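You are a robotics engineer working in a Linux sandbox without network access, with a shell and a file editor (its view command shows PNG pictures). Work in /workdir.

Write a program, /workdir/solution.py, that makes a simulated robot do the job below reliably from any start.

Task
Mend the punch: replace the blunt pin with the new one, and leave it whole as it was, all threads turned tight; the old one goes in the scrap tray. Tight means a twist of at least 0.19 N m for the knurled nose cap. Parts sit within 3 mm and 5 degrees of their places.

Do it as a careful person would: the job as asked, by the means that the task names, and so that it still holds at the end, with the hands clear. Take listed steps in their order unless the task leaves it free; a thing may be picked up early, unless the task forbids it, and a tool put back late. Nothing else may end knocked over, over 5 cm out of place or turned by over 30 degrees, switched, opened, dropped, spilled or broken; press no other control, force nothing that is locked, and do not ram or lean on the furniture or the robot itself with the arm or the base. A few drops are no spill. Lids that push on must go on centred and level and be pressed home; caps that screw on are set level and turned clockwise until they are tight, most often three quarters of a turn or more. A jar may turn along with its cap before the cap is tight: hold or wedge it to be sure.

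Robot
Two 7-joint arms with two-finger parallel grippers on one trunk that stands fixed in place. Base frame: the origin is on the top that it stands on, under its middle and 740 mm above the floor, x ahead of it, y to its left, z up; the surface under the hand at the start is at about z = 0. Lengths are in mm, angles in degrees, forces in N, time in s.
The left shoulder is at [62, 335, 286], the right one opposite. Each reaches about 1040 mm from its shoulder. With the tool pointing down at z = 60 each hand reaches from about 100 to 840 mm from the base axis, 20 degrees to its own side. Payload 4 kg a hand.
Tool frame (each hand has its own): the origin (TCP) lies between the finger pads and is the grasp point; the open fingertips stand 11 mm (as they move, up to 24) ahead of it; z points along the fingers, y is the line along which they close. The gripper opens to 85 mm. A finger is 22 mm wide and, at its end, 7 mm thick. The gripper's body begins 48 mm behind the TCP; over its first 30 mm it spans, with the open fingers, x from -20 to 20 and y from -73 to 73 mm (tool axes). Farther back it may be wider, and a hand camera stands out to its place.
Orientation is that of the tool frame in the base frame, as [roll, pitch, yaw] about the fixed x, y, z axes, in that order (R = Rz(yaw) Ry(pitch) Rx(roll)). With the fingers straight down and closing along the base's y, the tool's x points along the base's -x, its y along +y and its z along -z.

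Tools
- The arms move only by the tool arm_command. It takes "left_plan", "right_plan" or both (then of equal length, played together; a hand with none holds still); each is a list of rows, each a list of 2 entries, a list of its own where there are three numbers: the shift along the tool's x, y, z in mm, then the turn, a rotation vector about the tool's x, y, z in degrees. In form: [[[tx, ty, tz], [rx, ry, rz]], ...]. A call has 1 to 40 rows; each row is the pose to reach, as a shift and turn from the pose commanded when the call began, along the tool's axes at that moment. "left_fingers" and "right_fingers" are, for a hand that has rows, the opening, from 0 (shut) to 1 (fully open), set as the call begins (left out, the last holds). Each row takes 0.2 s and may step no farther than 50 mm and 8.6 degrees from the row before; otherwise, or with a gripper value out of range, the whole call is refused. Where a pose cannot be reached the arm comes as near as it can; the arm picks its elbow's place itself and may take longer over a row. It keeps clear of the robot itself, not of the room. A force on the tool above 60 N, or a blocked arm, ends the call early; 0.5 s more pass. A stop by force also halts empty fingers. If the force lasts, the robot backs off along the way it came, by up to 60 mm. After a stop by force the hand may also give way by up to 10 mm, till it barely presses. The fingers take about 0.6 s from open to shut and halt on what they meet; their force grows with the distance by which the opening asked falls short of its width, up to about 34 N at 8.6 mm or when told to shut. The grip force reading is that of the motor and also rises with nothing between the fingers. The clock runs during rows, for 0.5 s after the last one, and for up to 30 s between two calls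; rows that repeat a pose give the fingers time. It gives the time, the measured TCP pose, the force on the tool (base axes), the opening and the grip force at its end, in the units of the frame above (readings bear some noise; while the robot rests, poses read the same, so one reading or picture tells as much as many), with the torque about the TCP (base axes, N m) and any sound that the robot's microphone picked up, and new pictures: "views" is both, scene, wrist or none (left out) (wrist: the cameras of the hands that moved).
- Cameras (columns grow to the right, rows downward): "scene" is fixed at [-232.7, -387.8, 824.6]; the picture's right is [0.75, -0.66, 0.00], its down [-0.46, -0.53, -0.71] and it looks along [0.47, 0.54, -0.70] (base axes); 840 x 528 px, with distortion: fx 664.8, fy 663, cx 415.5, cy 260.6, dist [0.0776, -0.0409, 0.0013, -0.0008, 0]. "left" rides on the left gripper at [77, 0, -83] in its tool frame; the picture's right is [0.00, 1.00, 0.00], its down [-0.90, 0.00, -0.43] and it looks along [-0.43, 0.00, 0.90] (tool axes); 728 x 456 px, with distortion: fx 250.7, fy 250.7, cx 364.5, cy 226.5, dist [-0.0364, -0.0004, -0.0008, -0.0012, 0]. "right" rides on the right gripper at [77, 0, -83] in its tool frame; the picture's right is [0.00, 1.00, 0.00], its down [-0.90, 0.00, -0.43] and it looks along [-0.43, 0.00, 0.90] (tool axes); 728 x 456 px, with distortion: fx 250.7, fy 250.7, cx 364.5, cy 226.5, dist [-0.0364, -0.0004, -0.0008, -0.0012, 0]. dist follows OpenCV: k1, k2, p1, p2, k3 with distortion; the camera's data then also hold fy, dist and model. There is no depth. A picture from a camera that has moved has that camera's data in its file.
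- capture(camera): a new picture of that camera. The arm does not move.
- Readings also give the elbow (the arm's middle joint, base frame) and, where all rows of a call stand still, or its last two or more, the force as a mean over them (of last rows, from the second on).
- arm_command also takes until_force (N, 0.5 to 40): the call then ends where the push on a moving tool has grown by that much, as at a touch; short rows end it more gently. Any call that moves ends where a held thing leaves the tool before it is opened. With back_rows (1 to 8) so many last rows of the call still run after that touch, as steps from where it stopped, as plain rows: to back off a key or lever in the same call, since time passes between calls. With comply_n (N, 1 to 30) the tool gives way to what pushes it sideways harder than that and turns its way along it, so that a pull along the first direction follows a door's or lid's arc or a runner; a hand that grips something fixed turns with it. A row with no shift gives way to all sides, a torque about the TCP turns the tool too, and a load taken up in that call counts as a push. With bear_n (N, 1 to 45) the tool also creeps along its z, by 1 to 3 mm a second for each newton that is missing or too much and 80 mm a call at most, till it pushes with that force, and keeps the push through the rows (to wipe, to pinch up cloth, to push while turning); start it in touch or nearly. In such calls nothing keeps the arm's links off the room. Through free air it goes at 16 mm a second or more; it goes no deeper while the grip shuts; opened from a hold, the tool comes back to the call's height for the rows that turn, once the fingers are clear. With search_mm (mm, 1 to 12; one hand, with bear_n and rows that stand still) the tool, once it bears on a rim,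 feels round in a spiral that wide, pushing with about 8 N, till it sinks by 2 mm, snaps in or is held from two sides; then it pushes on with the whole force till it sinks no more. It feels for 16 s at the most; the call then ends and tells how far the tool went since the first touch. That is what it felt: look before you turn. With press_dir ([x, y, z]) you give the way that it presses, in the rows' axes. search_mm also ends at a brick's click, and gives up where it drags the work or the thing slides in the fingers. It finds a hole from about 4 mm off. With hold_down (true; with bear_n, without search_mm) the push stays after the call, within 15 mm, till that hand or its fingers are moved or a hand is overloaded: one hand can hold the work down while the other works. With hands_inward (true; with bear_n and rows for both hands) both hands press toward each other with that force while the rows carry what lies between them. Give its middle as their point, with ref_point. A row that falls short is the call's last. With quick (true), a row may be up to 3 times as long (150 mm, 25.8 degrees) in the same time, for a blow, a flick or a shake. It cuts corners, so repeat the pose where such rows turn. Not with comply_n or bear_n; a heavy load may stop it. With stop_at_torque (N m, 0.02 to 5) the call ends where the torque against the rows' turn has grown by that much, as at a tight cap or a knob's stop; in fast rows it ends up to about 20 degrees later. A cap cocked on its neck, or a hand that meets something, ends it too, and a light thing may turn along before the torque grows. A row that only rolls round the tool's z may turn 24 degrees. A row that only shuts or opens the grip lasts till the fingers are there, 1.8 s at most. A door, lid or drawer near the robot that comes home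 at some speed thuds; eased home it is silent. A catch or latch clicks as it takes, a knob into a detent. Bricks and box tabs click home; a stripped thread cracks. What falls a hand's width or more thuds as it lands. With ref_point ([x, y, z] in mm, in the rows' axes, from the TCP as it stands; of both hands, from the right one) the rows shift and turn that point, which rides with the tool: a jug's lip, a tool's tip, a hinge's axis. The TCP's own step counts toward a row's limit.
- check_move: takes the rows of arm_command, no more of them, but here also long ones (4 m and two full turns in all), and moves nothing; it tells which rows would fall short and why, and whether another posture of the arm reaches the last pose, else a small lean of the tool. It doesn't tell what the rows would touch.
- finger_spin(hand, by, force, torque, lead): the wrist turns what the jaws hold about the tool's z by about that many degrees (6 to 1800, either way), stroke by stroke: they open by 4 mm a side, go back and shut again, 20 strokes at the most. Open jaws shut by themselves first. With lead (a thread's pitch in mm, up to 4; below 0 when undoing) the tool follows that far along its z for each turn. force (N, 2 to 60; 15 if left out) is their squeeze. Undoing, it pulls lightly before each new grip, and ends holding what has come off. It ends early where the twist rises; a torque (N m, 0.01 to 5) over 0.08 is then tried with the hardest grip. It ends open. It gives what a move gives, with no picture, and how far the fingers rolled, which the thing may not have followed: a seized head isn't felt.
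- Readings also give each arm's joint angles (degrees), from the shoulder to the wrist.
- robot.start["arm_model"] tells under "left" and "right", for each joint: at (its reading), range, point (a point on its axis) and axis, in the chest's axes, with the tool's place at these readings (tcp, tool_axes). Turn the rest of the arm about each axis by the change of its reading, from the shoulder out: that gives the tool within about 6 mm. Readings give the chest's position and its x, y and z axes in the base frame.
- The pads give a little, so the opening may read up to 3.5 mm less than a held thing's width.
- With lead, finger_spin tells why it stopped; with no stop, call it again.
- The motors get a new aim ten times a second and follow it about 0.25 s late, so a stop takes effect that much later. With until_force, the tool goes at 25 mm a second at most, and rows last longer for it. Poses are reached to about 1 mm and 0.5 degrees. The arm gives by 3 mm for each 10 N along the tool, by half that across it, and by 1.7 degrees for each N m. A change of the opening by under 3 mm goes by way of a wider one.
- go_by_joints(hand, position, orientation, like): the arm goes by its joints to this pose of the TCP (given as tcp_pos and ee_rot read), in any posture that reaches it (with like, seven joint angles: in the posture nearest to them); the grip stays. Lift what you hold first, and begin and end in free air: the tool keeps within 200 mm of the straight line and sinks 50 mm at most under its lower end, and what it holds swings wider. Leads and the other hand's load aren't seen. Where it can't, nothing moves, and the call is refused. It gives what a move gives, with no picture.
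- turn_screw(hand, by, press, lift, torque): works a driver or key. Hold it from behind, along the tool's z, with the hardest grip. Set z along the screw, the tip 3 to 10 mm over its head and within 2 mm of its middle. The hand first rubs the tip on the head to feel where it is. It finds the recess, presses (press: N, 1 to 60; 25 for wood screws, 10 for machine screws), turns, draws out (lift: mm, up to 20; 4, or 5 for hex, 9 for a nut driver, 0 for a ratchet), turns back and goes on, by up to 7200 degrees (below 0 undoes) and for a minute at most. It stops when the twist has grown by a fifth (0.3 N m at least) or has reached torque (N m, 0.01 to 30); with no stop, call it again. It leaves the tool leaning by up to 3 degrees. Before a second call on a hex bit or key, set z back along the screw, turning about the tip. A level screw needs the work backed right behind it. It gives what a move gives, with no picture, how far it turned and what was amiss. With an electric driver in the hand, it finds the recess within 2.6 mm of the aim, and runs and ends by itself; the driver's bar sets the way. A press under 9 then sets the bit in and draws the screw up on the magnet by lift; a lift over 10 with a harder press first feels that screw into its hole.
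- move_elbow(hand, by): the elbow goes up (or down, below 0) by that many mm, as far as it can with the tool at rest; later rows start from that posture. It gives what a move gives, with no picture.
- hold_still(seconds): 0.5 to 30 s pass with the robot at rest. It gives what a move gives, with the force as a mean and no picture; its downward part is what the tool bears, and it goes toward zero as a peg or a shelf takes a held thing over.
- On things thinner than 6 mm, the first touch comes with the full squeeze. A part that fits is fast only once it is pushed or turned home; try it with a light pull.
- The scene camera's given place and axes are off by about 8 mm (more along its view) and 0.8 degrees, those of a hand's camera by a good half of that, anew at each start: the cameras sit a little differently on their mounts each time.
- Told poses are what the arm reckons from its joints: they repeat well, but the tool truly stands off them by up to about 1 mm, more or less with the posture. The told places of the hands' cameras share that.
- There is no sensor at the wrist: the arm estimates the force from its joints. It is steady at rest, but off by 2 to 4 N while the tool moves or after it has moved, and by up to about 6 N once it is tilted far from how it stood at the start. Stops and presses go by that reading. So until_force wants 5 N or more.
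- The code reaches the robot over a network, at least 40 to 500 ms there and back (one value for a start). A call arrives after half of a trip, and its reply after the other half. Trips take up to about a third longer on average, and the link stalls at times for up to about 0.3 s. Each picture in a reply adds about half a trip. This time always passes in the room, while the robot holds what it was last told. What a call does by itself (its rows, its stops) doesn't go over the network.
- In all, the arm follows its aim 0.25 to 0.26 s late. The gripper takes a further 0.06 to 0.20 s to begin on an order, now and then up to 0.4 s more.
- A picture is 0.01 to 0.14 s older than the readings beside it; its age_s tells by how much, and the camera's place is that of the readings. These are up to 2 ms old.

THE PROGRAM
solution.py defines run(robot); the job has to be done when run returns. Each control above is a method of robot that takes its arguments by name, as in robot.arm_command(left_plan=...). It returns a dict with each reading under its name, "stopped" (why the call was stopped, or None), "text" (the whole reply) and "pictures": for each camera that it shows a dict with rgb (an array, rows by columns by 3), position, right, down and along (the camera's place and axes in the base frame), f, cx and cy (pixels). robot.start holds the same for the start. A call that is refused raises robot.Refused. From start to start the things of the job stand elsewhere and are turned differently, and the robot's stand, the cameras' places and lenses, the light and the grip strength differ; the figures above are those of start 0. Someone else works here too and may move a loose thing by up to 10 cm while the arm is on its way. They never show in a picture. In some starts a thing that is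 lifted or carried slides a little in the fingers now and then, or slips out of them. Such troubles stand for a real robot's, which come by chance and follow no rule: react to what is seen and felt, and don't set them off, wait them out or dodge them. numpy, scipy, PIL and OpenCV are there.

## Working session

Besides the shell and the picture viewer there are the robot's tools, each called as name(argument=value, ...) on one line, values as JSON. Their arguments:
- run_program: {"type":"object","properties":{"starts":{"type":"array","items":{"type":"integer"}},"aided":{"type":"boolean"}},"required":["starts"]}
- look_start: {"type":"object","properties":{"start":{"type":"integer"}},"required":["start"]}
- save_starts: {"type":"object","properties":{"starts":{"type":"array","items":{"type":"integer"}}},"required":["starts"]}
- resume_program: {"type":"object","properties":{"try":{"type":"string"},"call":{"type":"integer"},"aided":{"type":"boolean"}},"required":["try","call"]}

Start 0 reads:
clock: 0.0
left_tcp_pos: [515.6, 350.8, 287.5]
left_ee_rot: [180.0, 0.0, 180.0]
left_contact_force: [0.0, 0.0, 0.0]
left_wrist_torque: [0.0, 0.0, 0.0]
left_finger_gap: 85.2
left_grip_force: 0.0
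left_joint angles: [20.7, 22.9, 34.9, 84.8, -13.2, 76.4, -164.8]
left_elbow: [218.9, 277.0, 672.1]
right_tcp_pos: [453.3, -72.9, 290.8]
right_ee_rot: [180.0, 0.0, -179.9]
right_contact_force: [0.0, 0.0, 0.0]
right_wrist_torque: [0.0, 0.0, 0.0]
right_finger_gap: 85.2
right_grip_force: 0.1
right_joint angles: [22.7, 24.0, -15.9, 80.0, 6.6, 76.9, 141.4]
right_elbow: [218.8, -269.9, 671.0]
chest position: [-0.0, -0.2, 286.0]
chest axes: [[1.0, -0.0002, 0.0], [0.0002, 1.0, 0.0], [0.0, 0.0, 1.0]]
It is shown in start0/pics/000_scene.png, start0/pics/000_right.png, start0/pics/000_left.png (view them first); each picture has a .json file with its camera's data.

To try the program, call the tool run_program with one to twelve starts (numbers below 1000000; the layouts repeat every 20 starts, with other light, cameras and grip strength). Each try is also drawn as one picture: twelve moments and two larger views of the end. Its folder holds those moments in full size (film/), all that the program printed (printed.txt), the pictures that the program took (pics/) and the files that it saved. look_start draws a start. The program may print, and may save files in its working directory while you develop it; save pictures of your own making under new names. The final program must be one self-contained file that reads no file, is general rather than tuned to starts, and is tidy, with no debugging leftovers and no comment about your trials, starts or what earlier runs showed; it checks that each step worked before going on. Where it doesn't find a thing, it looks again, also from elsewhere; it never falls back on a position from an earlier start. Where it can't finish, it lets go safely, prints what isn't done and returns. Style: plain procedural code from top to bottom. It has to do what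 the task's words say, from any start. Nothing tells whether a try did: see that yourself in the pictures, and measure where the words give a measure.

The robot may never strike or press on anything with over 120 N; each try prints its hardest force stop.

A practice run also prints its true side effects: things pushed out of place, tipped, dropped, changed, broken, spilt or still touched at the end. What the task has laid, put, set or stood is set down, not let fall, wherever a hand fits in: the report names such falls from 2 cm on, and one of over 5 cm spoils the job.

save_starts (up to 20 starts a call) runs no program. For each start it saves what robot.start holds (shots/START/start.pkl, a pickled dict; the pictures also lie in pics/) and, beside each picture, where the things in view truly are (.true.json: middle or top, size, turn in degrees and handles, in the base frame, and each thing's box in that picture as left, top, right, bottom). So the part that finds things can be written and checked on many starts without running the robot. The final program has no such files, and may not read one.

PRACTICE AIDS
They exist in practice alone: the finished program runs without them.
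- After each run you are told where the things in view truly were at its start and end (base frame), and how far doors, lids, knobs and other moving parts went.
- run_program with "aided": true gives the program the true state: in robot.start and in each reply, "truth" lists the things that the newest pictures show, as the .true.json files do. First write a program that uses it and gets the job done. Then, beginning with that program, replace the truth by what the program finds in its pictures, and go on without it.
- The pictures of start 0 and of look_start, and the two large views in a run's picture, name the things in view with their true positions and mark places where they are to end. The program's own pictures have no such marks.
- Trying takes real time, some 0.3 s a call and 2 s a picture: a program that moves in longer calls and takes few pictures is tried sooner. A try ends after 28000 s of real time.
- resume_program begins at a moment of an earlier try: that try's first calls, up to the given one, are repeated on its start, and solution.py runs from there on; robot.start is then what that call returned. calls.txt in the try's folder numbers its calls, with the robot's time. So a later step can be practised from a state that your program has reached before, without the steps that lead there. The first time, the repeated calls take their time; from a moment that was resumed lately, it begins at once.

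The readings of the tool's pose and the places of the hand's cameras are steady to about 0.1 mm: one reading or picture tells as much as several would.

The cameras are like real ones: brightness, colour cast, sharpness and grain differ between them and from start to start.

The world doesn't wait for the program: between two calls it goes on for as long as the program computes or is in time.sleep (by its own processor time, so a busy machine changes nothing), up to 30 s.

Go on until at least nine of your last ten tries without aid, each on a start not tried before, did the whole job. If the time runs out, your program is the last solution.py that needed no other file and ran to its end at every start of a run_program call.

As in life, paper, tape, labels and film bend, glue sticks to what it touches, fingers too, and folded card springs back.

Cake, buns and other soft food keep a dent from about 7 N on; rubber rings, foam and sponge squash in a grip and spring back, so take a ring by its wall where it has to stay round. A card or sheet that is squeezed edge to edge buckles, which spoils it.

```bash
cd /workdir; ls -laR . | head -50; cat start0/pics/*.json; nproc; python3 -c "import cv2, scipy, numpy; print(cv2.__version__, scipy.__version__, numpy.__version__)"
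```

```text
.:
total 16
drwxr-xr-x  4 agent agent 4096 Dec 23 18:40 .
drwxr-xr-x 22 root  root  4096 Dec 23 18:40 ..
drwxr-xr-x  2 agent agent 4096 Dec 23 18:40 pics
drwxr-xr-x  3 agent agent 4096 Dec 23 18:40 start0

./pics:
total 8
drwxr-xr-x 2 agent agent 4096 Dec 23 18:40 .
drwxr-xr-x 4 agent agent 4096 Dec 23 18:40 ..

./start0:
total 12
drwxr-xr-x 3 agent agent 4096 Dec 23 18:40 .
drwxr-xr-x 4 agent agent 4096 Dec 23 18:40 ..
drwxr-xr-x 2 agent agent 4096 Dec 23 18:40 pics

./start0/pics:
total 1324
drwxr-xr-x 2 agent agent   4096 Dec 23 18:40 .
drwxr-xr-x 3 agent agent   4096 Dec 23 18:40 ..
-rw-r--r-- 1 agent agent    272 Jan  1  1970 000_left.json
-rw-r--r-- 1 agent agent 486394 Jan  1  1970 000_left.png
-rw-r--r-- 1 agent agent    273 Jan  1  1970 000_right.json
-rw-r--r-- 1 agent agent 340015 Jan  1  1970 000_right.png
-rw-r--r-- 1 agent agent    275 Jan  1  1970 000_scene.json
-rw-r--r-- 1 agent agent 501999 Jan  1  1970 000_scene.png
{"position": [438.0, 350.0, 370.5], "right": [0.0004, 1.0, 0.0014], "down": [0.9018, -0.001, 0.4321], "along": [0.4321, 0.0011, -0.9018], "f": 250.7, "cx": 364.5, "cy": 226.5, "fy": 250.7, "dist": [-0.0364, -0.0004, -0.0008, -0.0012, 0], "model": "radial", "age_s": 0.044}{"position": [377.8, -72.2, 373.5], "right": [-0.0017, 1.0, 0.0007], "down": [0.9023, 0.0012, 0.4312], "along": [0.4312, 0.0013, -0.9023], "f": 250.7, "cx": 364.5, "cy": 226.5, "fy": 250.7, "dist": [-0.0364, -0.0004, -0.0008, -0.0012, 0], "model": "radial", "age_s": 0.036}{"position": [-232.7, -387.8, 824.6], "right": [0.7545, -0.6563, 0.0], "down": [-0.4592, -0.5279, -0.7144], "along": [0.4689, 0.539, -0.6997], "f": 664.8, "cx": 415.5, "cy": 260.6, "fy": 663.0, "dist": [0.0776, -0.0409, 0.0013, -0.0008, 0], "model": "radial", "age_s": 0.064}2
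4.12.0 1.16.1 2.3.5
```

View /workdir/start0/pics/000_scene.png

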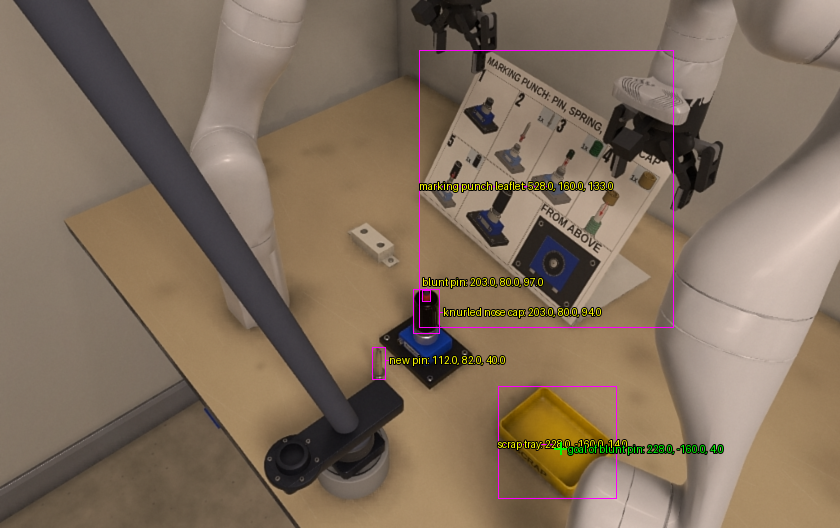

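View /workdir/start0/pics/000_right.png

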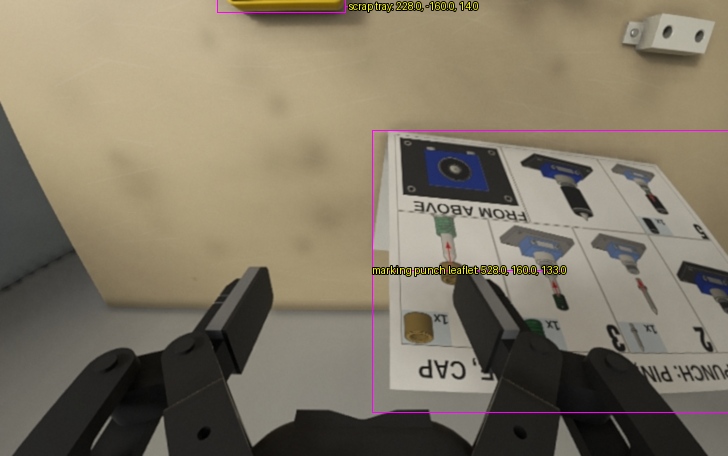

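View /workdir/start0/pics/000_left.png

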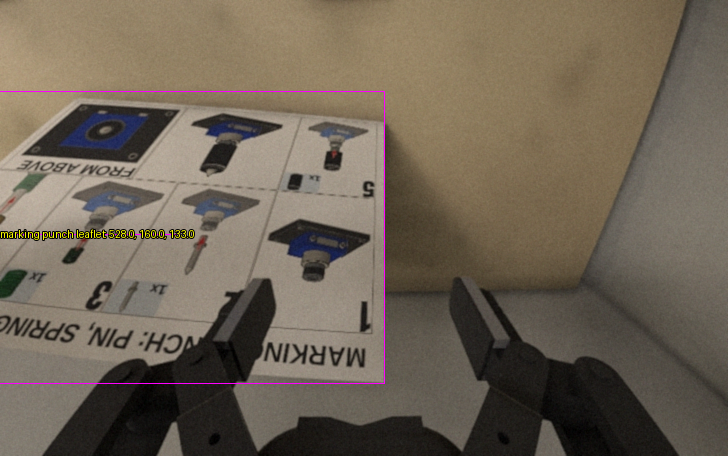

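save_starts(starts=[0,1,2,3,4,5,6,7,8,9,10,11,12,13,14,15,16,17,18,19])

```text
shots/0: start.pkl, pics/000_scene.true.json, pics/000_right.true.json, pics/000_left.true.json
shots/1: start.pkl, pics/000_scene.true.json, pics/000_right.true.json, pics/000_left.true.json
shots/2: start.pkl, pics/000_scene.true.json, pics/000_right.true.json, pics/000_left.true.json
shots/3: start.pkl, pics/000_scene.true.json, pics/000_right.true.json, pics/000_left.true.json
shots/4: start.pkl, pics/000_scene.true.json, pics/000_right.true.json, pics/000_left.true.json
shots/5: start.pkl, pics/000_scene.true.json, pics/000_right.true.json, pics/000_left.true.json
shots/6: start.pkl, pics/000_scene.true.json, pics/000_right.true.json, pics/000_left.true.json
shots/7: start.pkl, pics/000_scene.true.json, pics/000_right.true.json, pics/000_left.true.json
shots/8: start.pkl, pics/000_scene.true.json, pics/000_right.true.json, pics/000_left.true.json
shots/9: start.pkl, pics/000_scene.true.json, pics/000_right.true.json, pics/000_left.true.json
shots/10: start.pkl, pics/000_scene.true.json, pics/000_right.true.json, pics/000_left.true.json
shots/11: start.pkl, pics/000_scene.true.json, pics/000_right.true.json, pics/000_left.true.json
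shots/12: start.pkl, pics/000_scene.true.json, pics/000_right.true.json, pics/000_left.true.json
shots/13: start.pkl, pics/000_scene.true.json, pics/000_right.true.json, pics/000_left.true.json
shots/14: start.pkl, pics/000_scene.true.json, pics/000_right.true.json, pics/000_left.true.json
shots/15: start.pkl, pics/000_scene.true.json, pics/000_right.true.json, pics/000_left.true.json
shots/16: start.pkl, pics/000_scene.true.json, pics/000_right.true.json, pics/000_left.true.json
shots/17: start.pkl, pics/000_scene.true.json, pics/000_right.true.json, pics/000_left.true.json
shots/18: start.pkl, pics/000_scene.true.json, pics/000_right.true.json, pics/000_left.true.json
shots/19: start.pkl, pics/000_scene.true.json, pics/000_right.true.json, pics/000_left.true.json
```

```bash
cd /workdir; ls -R shots | head -40; cat shots/0/pics/*.true.json
```

```text
shots:
0
1
10
11
12
13
14
15
16
17
18
19
2
3
4
5
6
7
8
9

shots/0:
pics
start.pkl

shots/0/pics:
000_left.json
000_left.png
000_left.true.json
000_right.json
000_right.png
000_right.true.json
000_scene.json
000_scene.png
000_scene.true.json

shots/1:
pics
start.pkl
{"time_s": 0.0, "things": [{"name": "new pin", "centre": [112.0, 82.0, 40.0], "size": [21.0, 21.0, 80.0], "yaw": -89.0, "tilt": 0, "foot_top_z": [0.0, 80.0]}, {"name": "knurled nose cap", "centre": [203.0, 80.0, 94.0], "size": [37.0, 37.0, 58.0], "yaw": -90.0, "tilt": 0, "foot_top_z": [65.0, 123.0]}, {"name": "blunt pin", "centre": [203.0, 80.0, 97.0], "size": [21.0, 21.0, 79.0], "yaw": -90.0, "tilt": 0, "foot_top_z": [57.0, 136.0]}, {"name": "scrap tray", "top": [228.0, -160.0, 4.0], "size": [120.0, 90.0], "yaw": -90.0}, {"name": "marking punch leaflet", "centre": [528.0, 160.0, 133.0], "size": [420.0, 193.0, 265.0], "yaw": -96.0, "tilt": 0, "foot_top_z": [0.0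, 265.0], "box": [-29, 91, 384, 383]}, {"name": "scrap tray", "centre": [228.0, -160.0, 14.0], "size": [130.0, 100.0, 28.0], "yaw": -90.0, "tilt": 0, "foot_top_z": [0.0, 28.0]}]}{"time_s": 0.0, "things": [{"name": "new pin", "centre": [112.0, 82.0, 40.0], "size": [21.0, 21.0, 80.0], "yaw": -89.0, "tilt": 0, "foot_top_z": [0.0, 80.0]}, {"name": "knurled nose cap", "centre": [203.0, 80.0, 94.0], "size": [37.0, 37.0, 58.0], "yaw": -90.0, "tilt": 0, "foot_top_z": [65.0, 123.0]}, {"name": "blunt pin", "centre": [203.0, 80.0, 97.0], "size": [21.0, 21.0, 79.0], "yaw": -90.0, "tilt": 0, "foot_top_z": [57.0, 136.0]}, {"name": "scrap tray", "top": [228.0, -160.0, 4.0], "size": [120.0, 90.0], "yaw": -90.0}, {"name": "marking punch leaflet", "centre": [528.0, 160.0, 133.0], "size": [420.0, 193.0, 265.0], "yaw": -96.0, "tilt": 0, "foot_top_z": [0.0, 265.0], "box": [372, 130, 754, 412]}, {"name": "scrap tray", "centre": [228.0, -160.0, 14.0], "size": [130.0, 100.0, 28.0], "yaw": -90.0, "tilt": 0, "foot_top_z": [0.0, 28.0], "box": [217, -41, 345, 12]}]}{"time_s": 0.0, "things": [{"name": "new pin", "centre": [112.0, 82.0, 40.0], "size": [21.0, 21.0, 80.0], "yaw": -89.0, "tilt": 0, "foot_top_z": [0.0, 80.0], "box": [372, 347, 385, 379]}, {"name": "knurled nose cap", "centre": [203.0, 80.0, 94.0], "size": [37.0, 37.0, 58.0], "yaw": -90.0, "tilt": 0, "foot_top_z": [65.0, 123.0], "box": [413, 289, 439, 333]}, {"name": "blunt pin", "centre": [203.0, 80.0, 97.0], "size": [21.0, 21.0, 79.0], "yaw": -90.0, "tilt": 0, "foot_top_z": [57.0, 136.0], "box": [422, 290, 430, 301]}, {"name": "scrap tray", "top": [228.0, -160.0, 4.0], "size": [120.0, 90.0], "yaw": -90.0}, {"name": "marking punch leaflet", "centre": [528.0, 160.0, 133.0], "size": [420.0, 193.0, 265.0], "yaw": -96.0, "tilt": 0, "foot_top_z":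 [0.0, 265.0], "box": [419, 50, 673, 327]}, {"name": "scrap tray", "centre": [228.0, -160.0, 14.0], "size": [130.0, 100.0, 28.0], "yaw": -90.0, "tilt": 0, "foot_top_z": [0.0, 28.0], "box": [498, 386, 616, 498]}]}
```

```bash
cd /workdir; mkdir -p tmp; cat > tmp/a.py <<'E'
import json,pickle,cv2,numpy as np
for s in range(20):
    t=json.load(open(f'shots/{s}/pics/000_scene.true.json'))
    st=pickle.load(open(f'shots/{s}/start.pkl','rb'))
    print(s, st['left_tcp_pos'], st['right_tcp_pos'], np.round(st['pictures']['scene']['position']))
    for th in t['things']:
        print('    ',th['name'],th.get('centre',th.get('top')),th['size'],th['yaw'],th.get('foot_top_z'))
print(st.keys())
print({k:v for k,v in st.items() if k not in('pictures',)})
print({k:v for k,v in st['pictures']['scene'].items() if k!='rgb'})
ims=[cv2.imread(f'shots/{s}/pics/000_scene.png') for s in range(20)]
for k in range(0,20,4):
    cv2.imwrite(f'tmp/m{k//4}.png',np.vstack([np.hstack(ims[k:k+2]),np.hstack(ims[k+2:k+4])]))
E
python3 tmp/a.py
```

```text
0 [515.6, 350.8, 287.5] [453.3, -72.9, 290.8] [-233. -388.  825.]
     new pin [112.0, 82.0, 40.0] [21.0, 21.0, 80.0] -89.0 [0.0, 80.0]
     knurled nose cap [203.0, 80.0, 94.0] [37.0, 37.0, 58.0] -90.0 [65.0, 123.0]
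     blunt pin [203.0, 80.0, 97.0] [21.0, 21.0, 79.0] -90.0 [57.0, 136.0]
     scrap tray [228.0, -160.0, 4.0] [120.0, 90.0] -90.0 None
     marking punch leaflet [528.0, 160.0, 133.0] [420.0, 193.0, 265.0] -96.0 [0.0, 265.0]
     scrap tray [228.0, -160.0, 14.0] [130.0, 100.0, 28.0] -90.0 [0.0, 28.0]
1 [459.9, 2.8, 379.8] [422.9, -479.5, 319.9] [ -929. -1352.  1532.]
     new pin [188.0, -89.0, 40.0] [21.0, 21.0, 80.0] -91.0 [0.0, 80.0]
     knurled nose cap [153.0, -20.0, 94.0] [37.0, 37.0, 58.0] -90.0 [65.0, 123.0]
     scrap tray [178.0, -260.0, 4.0] [120.0, 90.0] -90.0 None
     marking punch leaflet [494.0, -79.0, 133.0] [420.0, 193.0, 265.0] -92.0 [0.0, 265.0]
2 [441.4, 128.4, 276.8] [482.8, -249.6, 281.8] [-180. -709. 1105.]
     new pin [256.0, 208.0, 40.0] [21.0, 21.0, 80.0] 126.0 [0.0, 80.0]
     knurled nose cap [203.0, -20.0, 94.0] [37.0, 37.0, 58.0] -90.0 [65.0, 123.0]
     blunt pin [203.0, -20.0, 97.0] [21.0, 21.0, 79.0] -90.0 [57.0, 136.0]
     scrap tray [228.0, -260.0, 4.0] [120.0, 90.0] -90.0 None
     marking punch leaflet [617.0, 113.0, 133.0] [420.0, 193.0, 265.0] -85.0 [0.0, 265.0]
     scrap tray [228.0, -260.0, 14.0] [130.0, 100.0, 28.0] -90.0 [0.0, 28.0]
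3 [456.1, 59.8, 373.0] [497.8, -422.4, 314.5] [-403. -792. 1479.]
     new pin [265.0, -2.0, 40.0] [21.0, 21.0, 80.0] 69.0 [0.0, 80.0]
     knurled nose cap [253.0, -70.0, 94.0] [37.0, 37.0, 58.0] -90.0 [65.0, 123.0]
     blunt pin [253.0, -70.0, 97.0] [21.0, 21.0, 79.0] -90.0 [57.0, 136.0]
     scrap tray [278.0, -310.0, 4.0] [120.0, 90.0] -90.0 None
     marking punch leaflet [558.0, -35.0, 133.0] [420.0, 193.0, 265.0] -97.0 [0.0, 265.0]
     scrap tray [278.0, -310.0, 14.0] [130.0, 100.0, 28.0] -90.0 [0.0, 28.0]
4 [487.4, 483.3, 317.2] [376.1, 10.5, 345.9] [-257. -409.  718.]
     new pin [150.0, 95.0, 40.0] [21.0, 21.0, 80.0] 11.0 [0.0, 80.0]
     knurled nose cap [203.0, 130.0, 94.0] [37.0, 37.0, 58.0] -90.0 [65.0, 123.0]
     blunt pin [203.0, 130.0, 97.0] [21.0, 21.0, 79.0] -90.0 [57.0, 136.0]
     scrap tray [228.0, -110.0, 4.0] [120.0, 90.0] -90.0 None
     marking punch leaflet [581.0, 144.0, 133.0] [420.0, 193.0, 265.0] -94.0 [0.0, 265.0]
     scrap tray [228.0, -110.0, 14.0] [130.0, 100.0, 28.0] -90.0 [0.0, 28.0]
5 [415.0, 470.5, 355.1] [375.1, 30.2, 348.2] [-306. -382.  730.]
     new pin [94.0, 125.0, 40.0] [21.0, 21.0, 80.0] 45.0 [0.0, 80.0]
     knurled nose cap [203.0, 130.0, 94.0] [37.0, 37.0, 58.0] -90.0 [65.0, 123.0]
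     blunt pin [203.0, 130.0, 97.0] [21.0, 21.0, 79.0] -90.0 [57.0, 136.0]
     scrap tray [228.0, -110.0, 4.0] [120.0, 90.0] -90.0 None
     marking punch leaflet [570.0, 29.0, 133.0] [420.0, 193.0, 265.0] -85.0 [0.0, 265.0]
     scrap tray [228.0, -110.0, 14.0] [130.0, 100.0, 28.0] -90.0 [0.0, 28.0]
6 [430.2, 332.5, 376.6] [452.9, -80.0, 343.7] [-370.  505.  643.]
     new pin [155.0, 12.0, 40.0] [21.0, 21.0, 80.0] -156.0 [0.0, 80.0]
     knurled nose cap [203.0, 80.0, 94.0] [37.0, 37.0, 58.0] -90.0 [65.0, 123.0]
     blunt pin [203.0, 80.0, 97.0] [21.0, 21.0, 79.0] -90.0 [57.0, 136.0]
     scrap tray [228.0, -160.0, 4.0] [120.0, 90.0] -90.0 None
     marking punch leaflet [557.0, -52.0, 133.0] [420.0, 193.0, 265.0] -70.0 [0.0, 265.0]
     scrap tray [228.0, -160.0, 14.0] [130.0, 100.0, 28.0] -90.0 [0.0, 28.0]
7 [447.3, 439.6, 354.3] [375.9, -2.5, 356.8] [-131. -209.  875.]
     new pin [286.0, 201.0, 40.0] [21.0, 21.0, 80.0] -88.0 [0.0, 80.0]
     knurled nose cap [203.0, 130.0, 94.0] [37.0, 37.0, 58.0] -90.0 [65.0, 123.0]
     blunt pin [203.0, 130.0, 97.0] [21.0, 21.0, 79.0] -90.0 [57.0, 136.0]
     scrap tray [228.0, -110.0, 4.0] [120.0, 90.0] -90.0 None
     marking punch leaflet [555.0, 198.0, 133.0] [420.0, 193.0, 265.0] -107.0 [0.0, 265.0]
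     scrap tray [228.0, -110.0, 14.0] [130.0, 100.0, 28.0] -90.0 [0.0, 28.0]
8 [454.8, -68.4, 380.4] [376.9, -501.4, 345.2] [-679. -631.  948.]
     new pin [220.0, 51.0, 40.0] [21.0, 21.0, 80.0] 156.0 [0.0, 80.0]
     knurled nose cap [153.0, -70.0, 94.0] [37.0, 37.0, 58.0] -90.0 [65.0, 123.0]
     blunt pin [153.0, -70.0, 97.0] [21.0, 21.0, 79.0] -90.0 [57.0, 136.0]
     scrap tray [178.0, -310.0, 4.0] [120.0, 90.0] -90.0 None
     marking punch leaflet [488.0, 10.0, 133.0] [420.0, 193.0, 265.0] -104.0 [0.0, 265.0]
     scrap tray [178.0, -310.0, 14.0] [130.0, 100.0, 28.0] -90.0 [0.0, 28.0]
9 [446.2, 110.0, 294.8] [380.4, -258.5, 372.6] [-499. -706.  904.]
     new pin [145.0, 19.0, 40.0] [21.0, 21.0, 80.0] 177.0 [0.0, 80.0]
     knurled nose cap [253.0, -20.0, 94.0] [37.0, 37.0, 58.0] -90.0 [65.0, 123.0]
     blunt pin [253.0, -20.0, 97.0] [21.0, 21.0, 79.0] -90.0 [57.0, 136.0]
     scrap tray [278.0, -260.0, 4.0] [120.0, 90.0] -90.0 None
     marking punch leaflet [528.0, -105.0, 133.0] [420.0, 193.0, 265.0] -106.0 [0.0, 265.0]
     scrap tray [278.0, -260.0, 14.0] [130.0, 100.0, 28.0] -90.0 [0.0, 28.0]
10 [542.8, -13.1, 280.1] [366.9, -459.8, 329.0] [-184.  337.  782.]
     new pin [227.0, -87.0, 40.0] [21.0, 21.0, 80.0] -170.0 [0.0, 80.0]
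     knurled nose cap [153.0, -70.0, 94.0] [37.0, 37.0, 58.0] -90.0 [65.0, 123.0]
     blunt pin [153.0, -70.0, 97.0] [21.0, 21.0, 79.0] -90.0 [57.0, 136.0]
     scrap tray [178.0, -310.0, 4.0] [120.0, 90.0] -90.0 None
     marking punch leaflet [514.0, 45.0, 133.0] [420.0, 193.0, 265.0] -93.0 [0.0, 265.0]
     scrap tray [178.0, -310.0, 14.0] [130.0, 100.0, 28.0] -90.0 [0.0, 28.0]
11 [535.2, 94.3, 273.8] [463.2, -283.9, 273.4] [1065. -462.  688.]
     new pin [482.0, -3.0, 40.0] [21.0, 21.0, 80.0] -97.0 [0.0, 80.0]
     knurled nose cap [470.0, -97.0, 94.0] [37.0, 37.0, 58.0] 0.0 [65.0, 123.0]
     blunt pin [470.0, -97.0, 97.0] [21.0, 21.0, 79.0] 0.0 [57.0, 136.0]
     scrap tray [710.0, -72.0, 4.0] [120.0, 90.0] 0.0 None
     marking punch leaflet [452.0, 187.0, 133.0] [420.0, 193.0, 265.0] -8.0 [0.0, 265.0]
     scrap tray [710.0, -72.0, 14.0] [130.0, 100.0, 28.0] 0.0 [0.0, 28.0]
12 [438.2, 138.2, 283.1] [486.5, -242.3, 270.8] [-76. 400. 827.]
     new pin [82.0, -20.0, 40.0] [21.0, 21.0, 80.0] 161.0 [0.0, 80.0]
     knurled nose cap [203.0, 30.0, 94.0] [37.0, 37.0, 58.0] -90.0 [65.0, 123.0]
     blunt pin [203.0, 30.0, 97.0] [21.0, 21.0, 79.0] -90.0 [57.0, 136.0]
     scrap tray [228.0, -210.0, 4.0] [120.0, 90.0] -90.0 None
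     marking punch leaflet [534.0, -21.0, 133.0] [420.0, 193.0, 265.0] -92.0 [0.0, 265.0]
     scrap tray [228.0, -210.0, 14.0] [130.0, 100.0, 28.0] -90.0 [0.0, 28.0]
13 [423.2, 179.3, 303.6] [432.0, -157.8, 314.4] [-268.  414.  623.]
     new pin [215.0, 133.0, 40.0] [21.0, 21.0, 80.0] 166.0 [0.0, 80.0]
     knurled nose cap [203.0, 30.0, 94.0] [37.0, 37.0, 58.0] -90.0 [65.0, 123.0]
     blunt pin [203.0, 30.0, 97.0] [21.0, 21.0, 79.0] -90.0 [57.0, 136.0]
     scrap tray [228.0, -210.0, 4.0] [120.0, 90.0] -90.0 None
     marking punch leaflet [506.0, -81.0, 133.0] [420.0, 193.0, 265.0] -84.0 [0.0, 265.0]
     scrap tray [228.0, -210.0, 14.0] [130.0, 100.0, 28.0] -90.0 [0.0, 28.0]
14 [438.1, 139.9, 300.0] [398.2, -229.7, 373.0] [-1003. -2013.  1549.]
     new pin [115.0, 26.0, 40.0] [21.0, 21.0, 80.0] -36.0 [0.0, 80.0]
     knurled nose cap [203.0, 30.0, 94.0] [37.0, 37.0, 58.0] -90.0 [65.0, 123.0]
     blunt pin [203.0, 30.0, 97.0] [21.0, 21.0, 79.0] -90.0 [57.0, 136.0]
     scrap tray [228.0, -210.0, 4.0] [120.0, 90.0] -90.0 None
     marking punch leaflet [576.0, 49.0, 133.0] [420.0, 193.0, 265.0] -79.0 [0.0, 265.0]
     scrap tray [228.0, -210.0, 14.0] [130.0, 100.0, 28.0] -90.0 [0.0, 28.0]
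15 [451.0, 89.8, 308.3] [475.4, -263.6, 277.0] [ -894. -1379.  1374.]
     new pin [208.0, 136.0, 40.0] [21.0, 21.0, 80.0] -63.0 [0.0, 80.0]
     knurled nose cap [253.0, -20.0, 94.0] [37.0, 37.0, 58.0] -90.0 [65.0, 123.0]
     blunt pin [253.0, -20.0, 97.0] [21.0, 21.0, 79.0] -90.0 [57.0, 136.0]
     scrap tray [278.0, -260.0, 4.0] [120.0, 90.0] -90.0 None
     marking punch leaflet [581.0, 3.0, 133.0] [420.0, 193.0, 265.0] -93.0 [0.0, 265.0]
     scrap tray [278.0, -260.0, 14.0] [130.0, 100.0, 28.0] -90.0 [0.0, 28.0]
16 [514.9, 380.7, 294.2] [375.6, -23.7, 309.7] [-430. -392.  471.]
     new pin [269.0, 168.0, 40.0] [21.0, 21.0, 80.0] -120.0 [0.0, 80.0]
     knurled nose cap [203.0, 80.0, 94.0] [37.0, 37.0, 58.0] -90.0 [65.0, 123.0]
     blunt pin [203.0, 80.0, 97.0] [21.0, 21.0, 79.0] -90.0 [57.0, 136.0]
     scrap tray [228.0, -160.0, 4.0] [120.0, 90.0] -90.0 None
     marking punch leaflet [467.0, -39.0, 133.0] [420.0, 193.0, 265.0] -99.0 [0.0, 265.0]
     scrap tray [228.0, -160.0, 14.0] [130.0, 100.0, 28.0] -90.0 [0.0, 28.0]
17 [543.7, -15.8, 279.1] [429.3, -334.3, 302.2] [-221.  228.  667.]
     new pin [237.0, -1.0, 40.0] [21.0, 21.0, 80.0] -128.0 [0.0, 80.0]
     knurled nose cap [253.0, -70.0, 94.0] [37.0, 37.0, 58.0] -90.0 [65.0, 123.0]
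     blunt pin [253.0, -70.0, 97.0] [21.0, 21.0, 79.0] -90.0 [57.0, 136.0]
     scrap tray [278.0, -310.0, 4.0] [120.0, 90.0] -90.0 None
     marking punch leaflet [568.0, -26.0, 133.0] [420.0, 193.0, 265.0] -75.0 [0.0, 265.0]
     scrap tray [278.0, -310.0, 14.0] [130.0, 100.0, 28.0] -90.0 [0.0, 28.0]
18 [429.0, 165.0, 362.7] [423.9, -178.5, 321.1] [-321. -374.  711.]
     new pin [244.0, 145.0, 40.0] [21.0, 21.0, 80.0] 154.0 [0.0, 80.0]
     knurled nose cap [203.0, 30.0, 94.0] [37.0, 37.0, 58.0] -90.0 [65.0, 123.0]
     blunt pin [203.0, 30.0, 97.0] [21.0, 21.0, 79.0] -90.0 [57.0, 136.0]
     scrap tray [228.0, -210.0, 4.0] [120.0, 90.0] -90.0 None
     marking punch leaflet [490.0, 60.0, 133.0] [420.0, 193.0, 265.0] -101.0 [0.0, 265.0]
     scrap tray [228.0, -210.0, 14.0] [130.0, 100.0, 28.0] -90.0 [0.0, 28.0]
19 [368.5, 76.6, 355.3] [472.5, -462.5, 366.2] [-151.  353.  898.]
     new pin [222.0, 235.0, 9.0] [21.0, 21.0, 80.0] -129.0 [-7.0, 25.0]
     knurled nose cap [203.0, -70.0, 94.0] [37.0, 37.0, 58.0] -90.0 [65.0, 123.0]
     blunt pin [203.0, -70.0, 97.0] [21.0, 21.0, 79.0] -90.0 [57.0, 136.0]
     scrap tray [228.0, -310.0, 4.0] [120.0, 90.0] -90.0 None
     marking punch leaflet [551.0, -209.0, 133.0] [420.0, 193.0, 265.0] -81.0 [0.0, 265.0]
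dict_keys(['stopped', 'text', 'clock', 'left_tcp_pos', 'left_ee_rot', 'left_contact_force', 'left_wrist_torque', 'left_finger_gap', 'left_grip_force', 'left_joint angles', 'left_elbow', 'right_tcp_pos', 'right_ee_rot', 'right_contact_force', 'right_wrist_torque', 'right_finger_gap', 'right_grip_force', 'right_joint angles', 'right_elbow', 'chest position', 'chest axes', 'pictures', 'arm_model'])
{'stopped': None, 'text': 'clock: 0.0\nleft_tcp_pos: [368.5, 76.6, 355.3]\nleft_ee_rot: [179.9, 0.0, -180.0]\nleft_contact_force: [0.0, 0.0, 0.0]\nleft_wrist_torque: [0.0, 0.0, 0.0]\nleft_finger_gap: 85.3\nleft_grip_force: 0.0\nleft_joint angles: [25.2, 12.9, -18.2, 83.5, 4.1, 84.3, 136.6]\nleft_elbow: [146.0, 295.9, 696.0]\nright_tcp_pos: [472.5, -462.5, 366.2]\nright_ee_rot: [180.0, 0.1, 180.0]\nright_contact_force: [0.0, 0.0, 0.0]\nright_wrist_torque: [0.0, 0.0, 0.0]\nright_finger_gap: 85.3\nright_grip_force: 0.1\nright_joint angles: [19.7, 21.6, 57.6, 77.5, -18.1, 90.4, -144.2]\nright_elbow: [213.1, -284.0, 675.2]\nchest position: [-0.2, -0.1, 285.8]\nchest axes: [[1.0, 0.0, 0.0], [0.0, 1.0, 0.0], [0.0, 0.0, 1.0]]', 'clock': 0.0, 'left_tcp_pos': [368.5, 76.6, 355.3], 'left_ee_rot': [179.9, 0.0, -180.0], 'left_contact_force': [0.0, 0.0, 0.0], 'left_wrist_torque': [0.0, 0.0, 0.0], 'left_finger_gap': 85.3, 'left_grip_force': 0.0, 'left_joint angles': [25.2, 12.9, -18.2, 83.5, 4.1, 84.3, 136.6], 'left_elbow': [146.0, 295.9, 696.0], 'right_tcp_pos': [472.5, -462.5, 366.2], 'right_ee_rot': [180.0, 0.1, 180.0], 'right_contact_force': [0.0, 0.0, 0.0], 'right_wrist_torque': [0.0, 0.0, 0.0], 'right_finger_gap': 85.3, 'right_grip_force': 0.1, 'right_joint angles': [19.7, 21.6, 57.6, 77.5, -18.1, 90.4, -144.2], 'right_elbow': [213.1, -284.0, 675.2], 'chest position': [-0.2, -0.1, 285.8],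 'chest axes': [[1.0, 0.0, 0.0], [0.0, 1.0, 0.0], [0.0, 0.0, 1.0]], 'arm_model': {'left': {'at': [25.23, 12.93, -18.16, 83.54, 4.05, 84.26, 136.63], 'range': [[-175.0, 175.0], [-126.0, 126.0], [-175.0, 175.0], [2.0, 145.0], [-175.0, 175.0], [-117.0, 117.0], [-175.0, 175.0]], 'point': [[60.0, 330.0, -128.3], [62.3, 334.9, 0.0], [107.6, 320.6, 205.1], [145.8, 295.9, 410.6], [292.2, 148.8, 389.9], [368.7, 76.4, 379.1], [368.5, 76.5, 211.7]], 'axis': [[0.0, 0.0, -1.0], [0.4262, 0.9046, 0.0], [0.2024, -0.0954, 0.9747], [0.6797, 0.7301, -0.0697], [0.7233, -0.683, -0.1015], [0.6866, 0.727, 0.0006], [-0.0006, 0.0014, -1.0]], 'slides': [False, False, False, False, False, False, False], 'tcp': [368.4, 76.7, 69.6], 'tool_axes': [[-1.0, -0.0001, 0.0006], [-0.0001, 1.0, 0.0014], [-0.0006, 0.0014, -1.0]]}, 'right': {'at': [19.71, 21.58, 57.56, 77.5, -18.13, 90.43, -144.2], 'range': [[-175.0, 175.0], [-126.0, 126.0], [-175.0, 175.0], [2.0, 145.0], [-175.0, 175.0], [-117.0, 117.0], [-175.0, 175.0]], 'point': [[60.0, -330.0, -128.3], [61.8, -335.1, 0.0], [136.8, -315.0, 195.7], [213.2, -284.0, 389.3], [385.9, -400.9, 389.1], [471.9, -462.7, 390.1], [472.2, -462.5, 222.6]], 'axis': [[0.0, 0.0, 1.0], [-0.3373, 0.9414, 0.0], [-0.3463, -0.1241, -0.9299], [0.5579, 0.7697, -0.3105], [-0.8113, 0.5846, -0.0087], [0.5846, 0.8113, 0.0007], [-0.0013, 0.0001, 1.0]], 'slides': [False, False, False, False, False, False, False], 'tcp': [472.4, -462.6, 80.6], 'tool_axes': [[-1.0, -0.0004, -0.0013], [-0.0004, 1.0, -0.0001], [0.0013, -0.0001, -1.0]]}}}
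{'position': array([-151.4,  352.6,  897.5]), 'right': array([-0.7829, -0.6221,  0.    ]), 'down': array([-0.4652,  0.5855, -0.664 ]), 'along': array([ 0.413 , -0.5198, -0.7478]), 'f': 536.6, 'cx': 415.5, 'cy': 260.6, 'fy': 535.1, 'dist': array([ 0.0776, -0.0409,  0.0013, -0.0008,  0.    ]), 'model': 'radial', 'age_s': 0.084}
```

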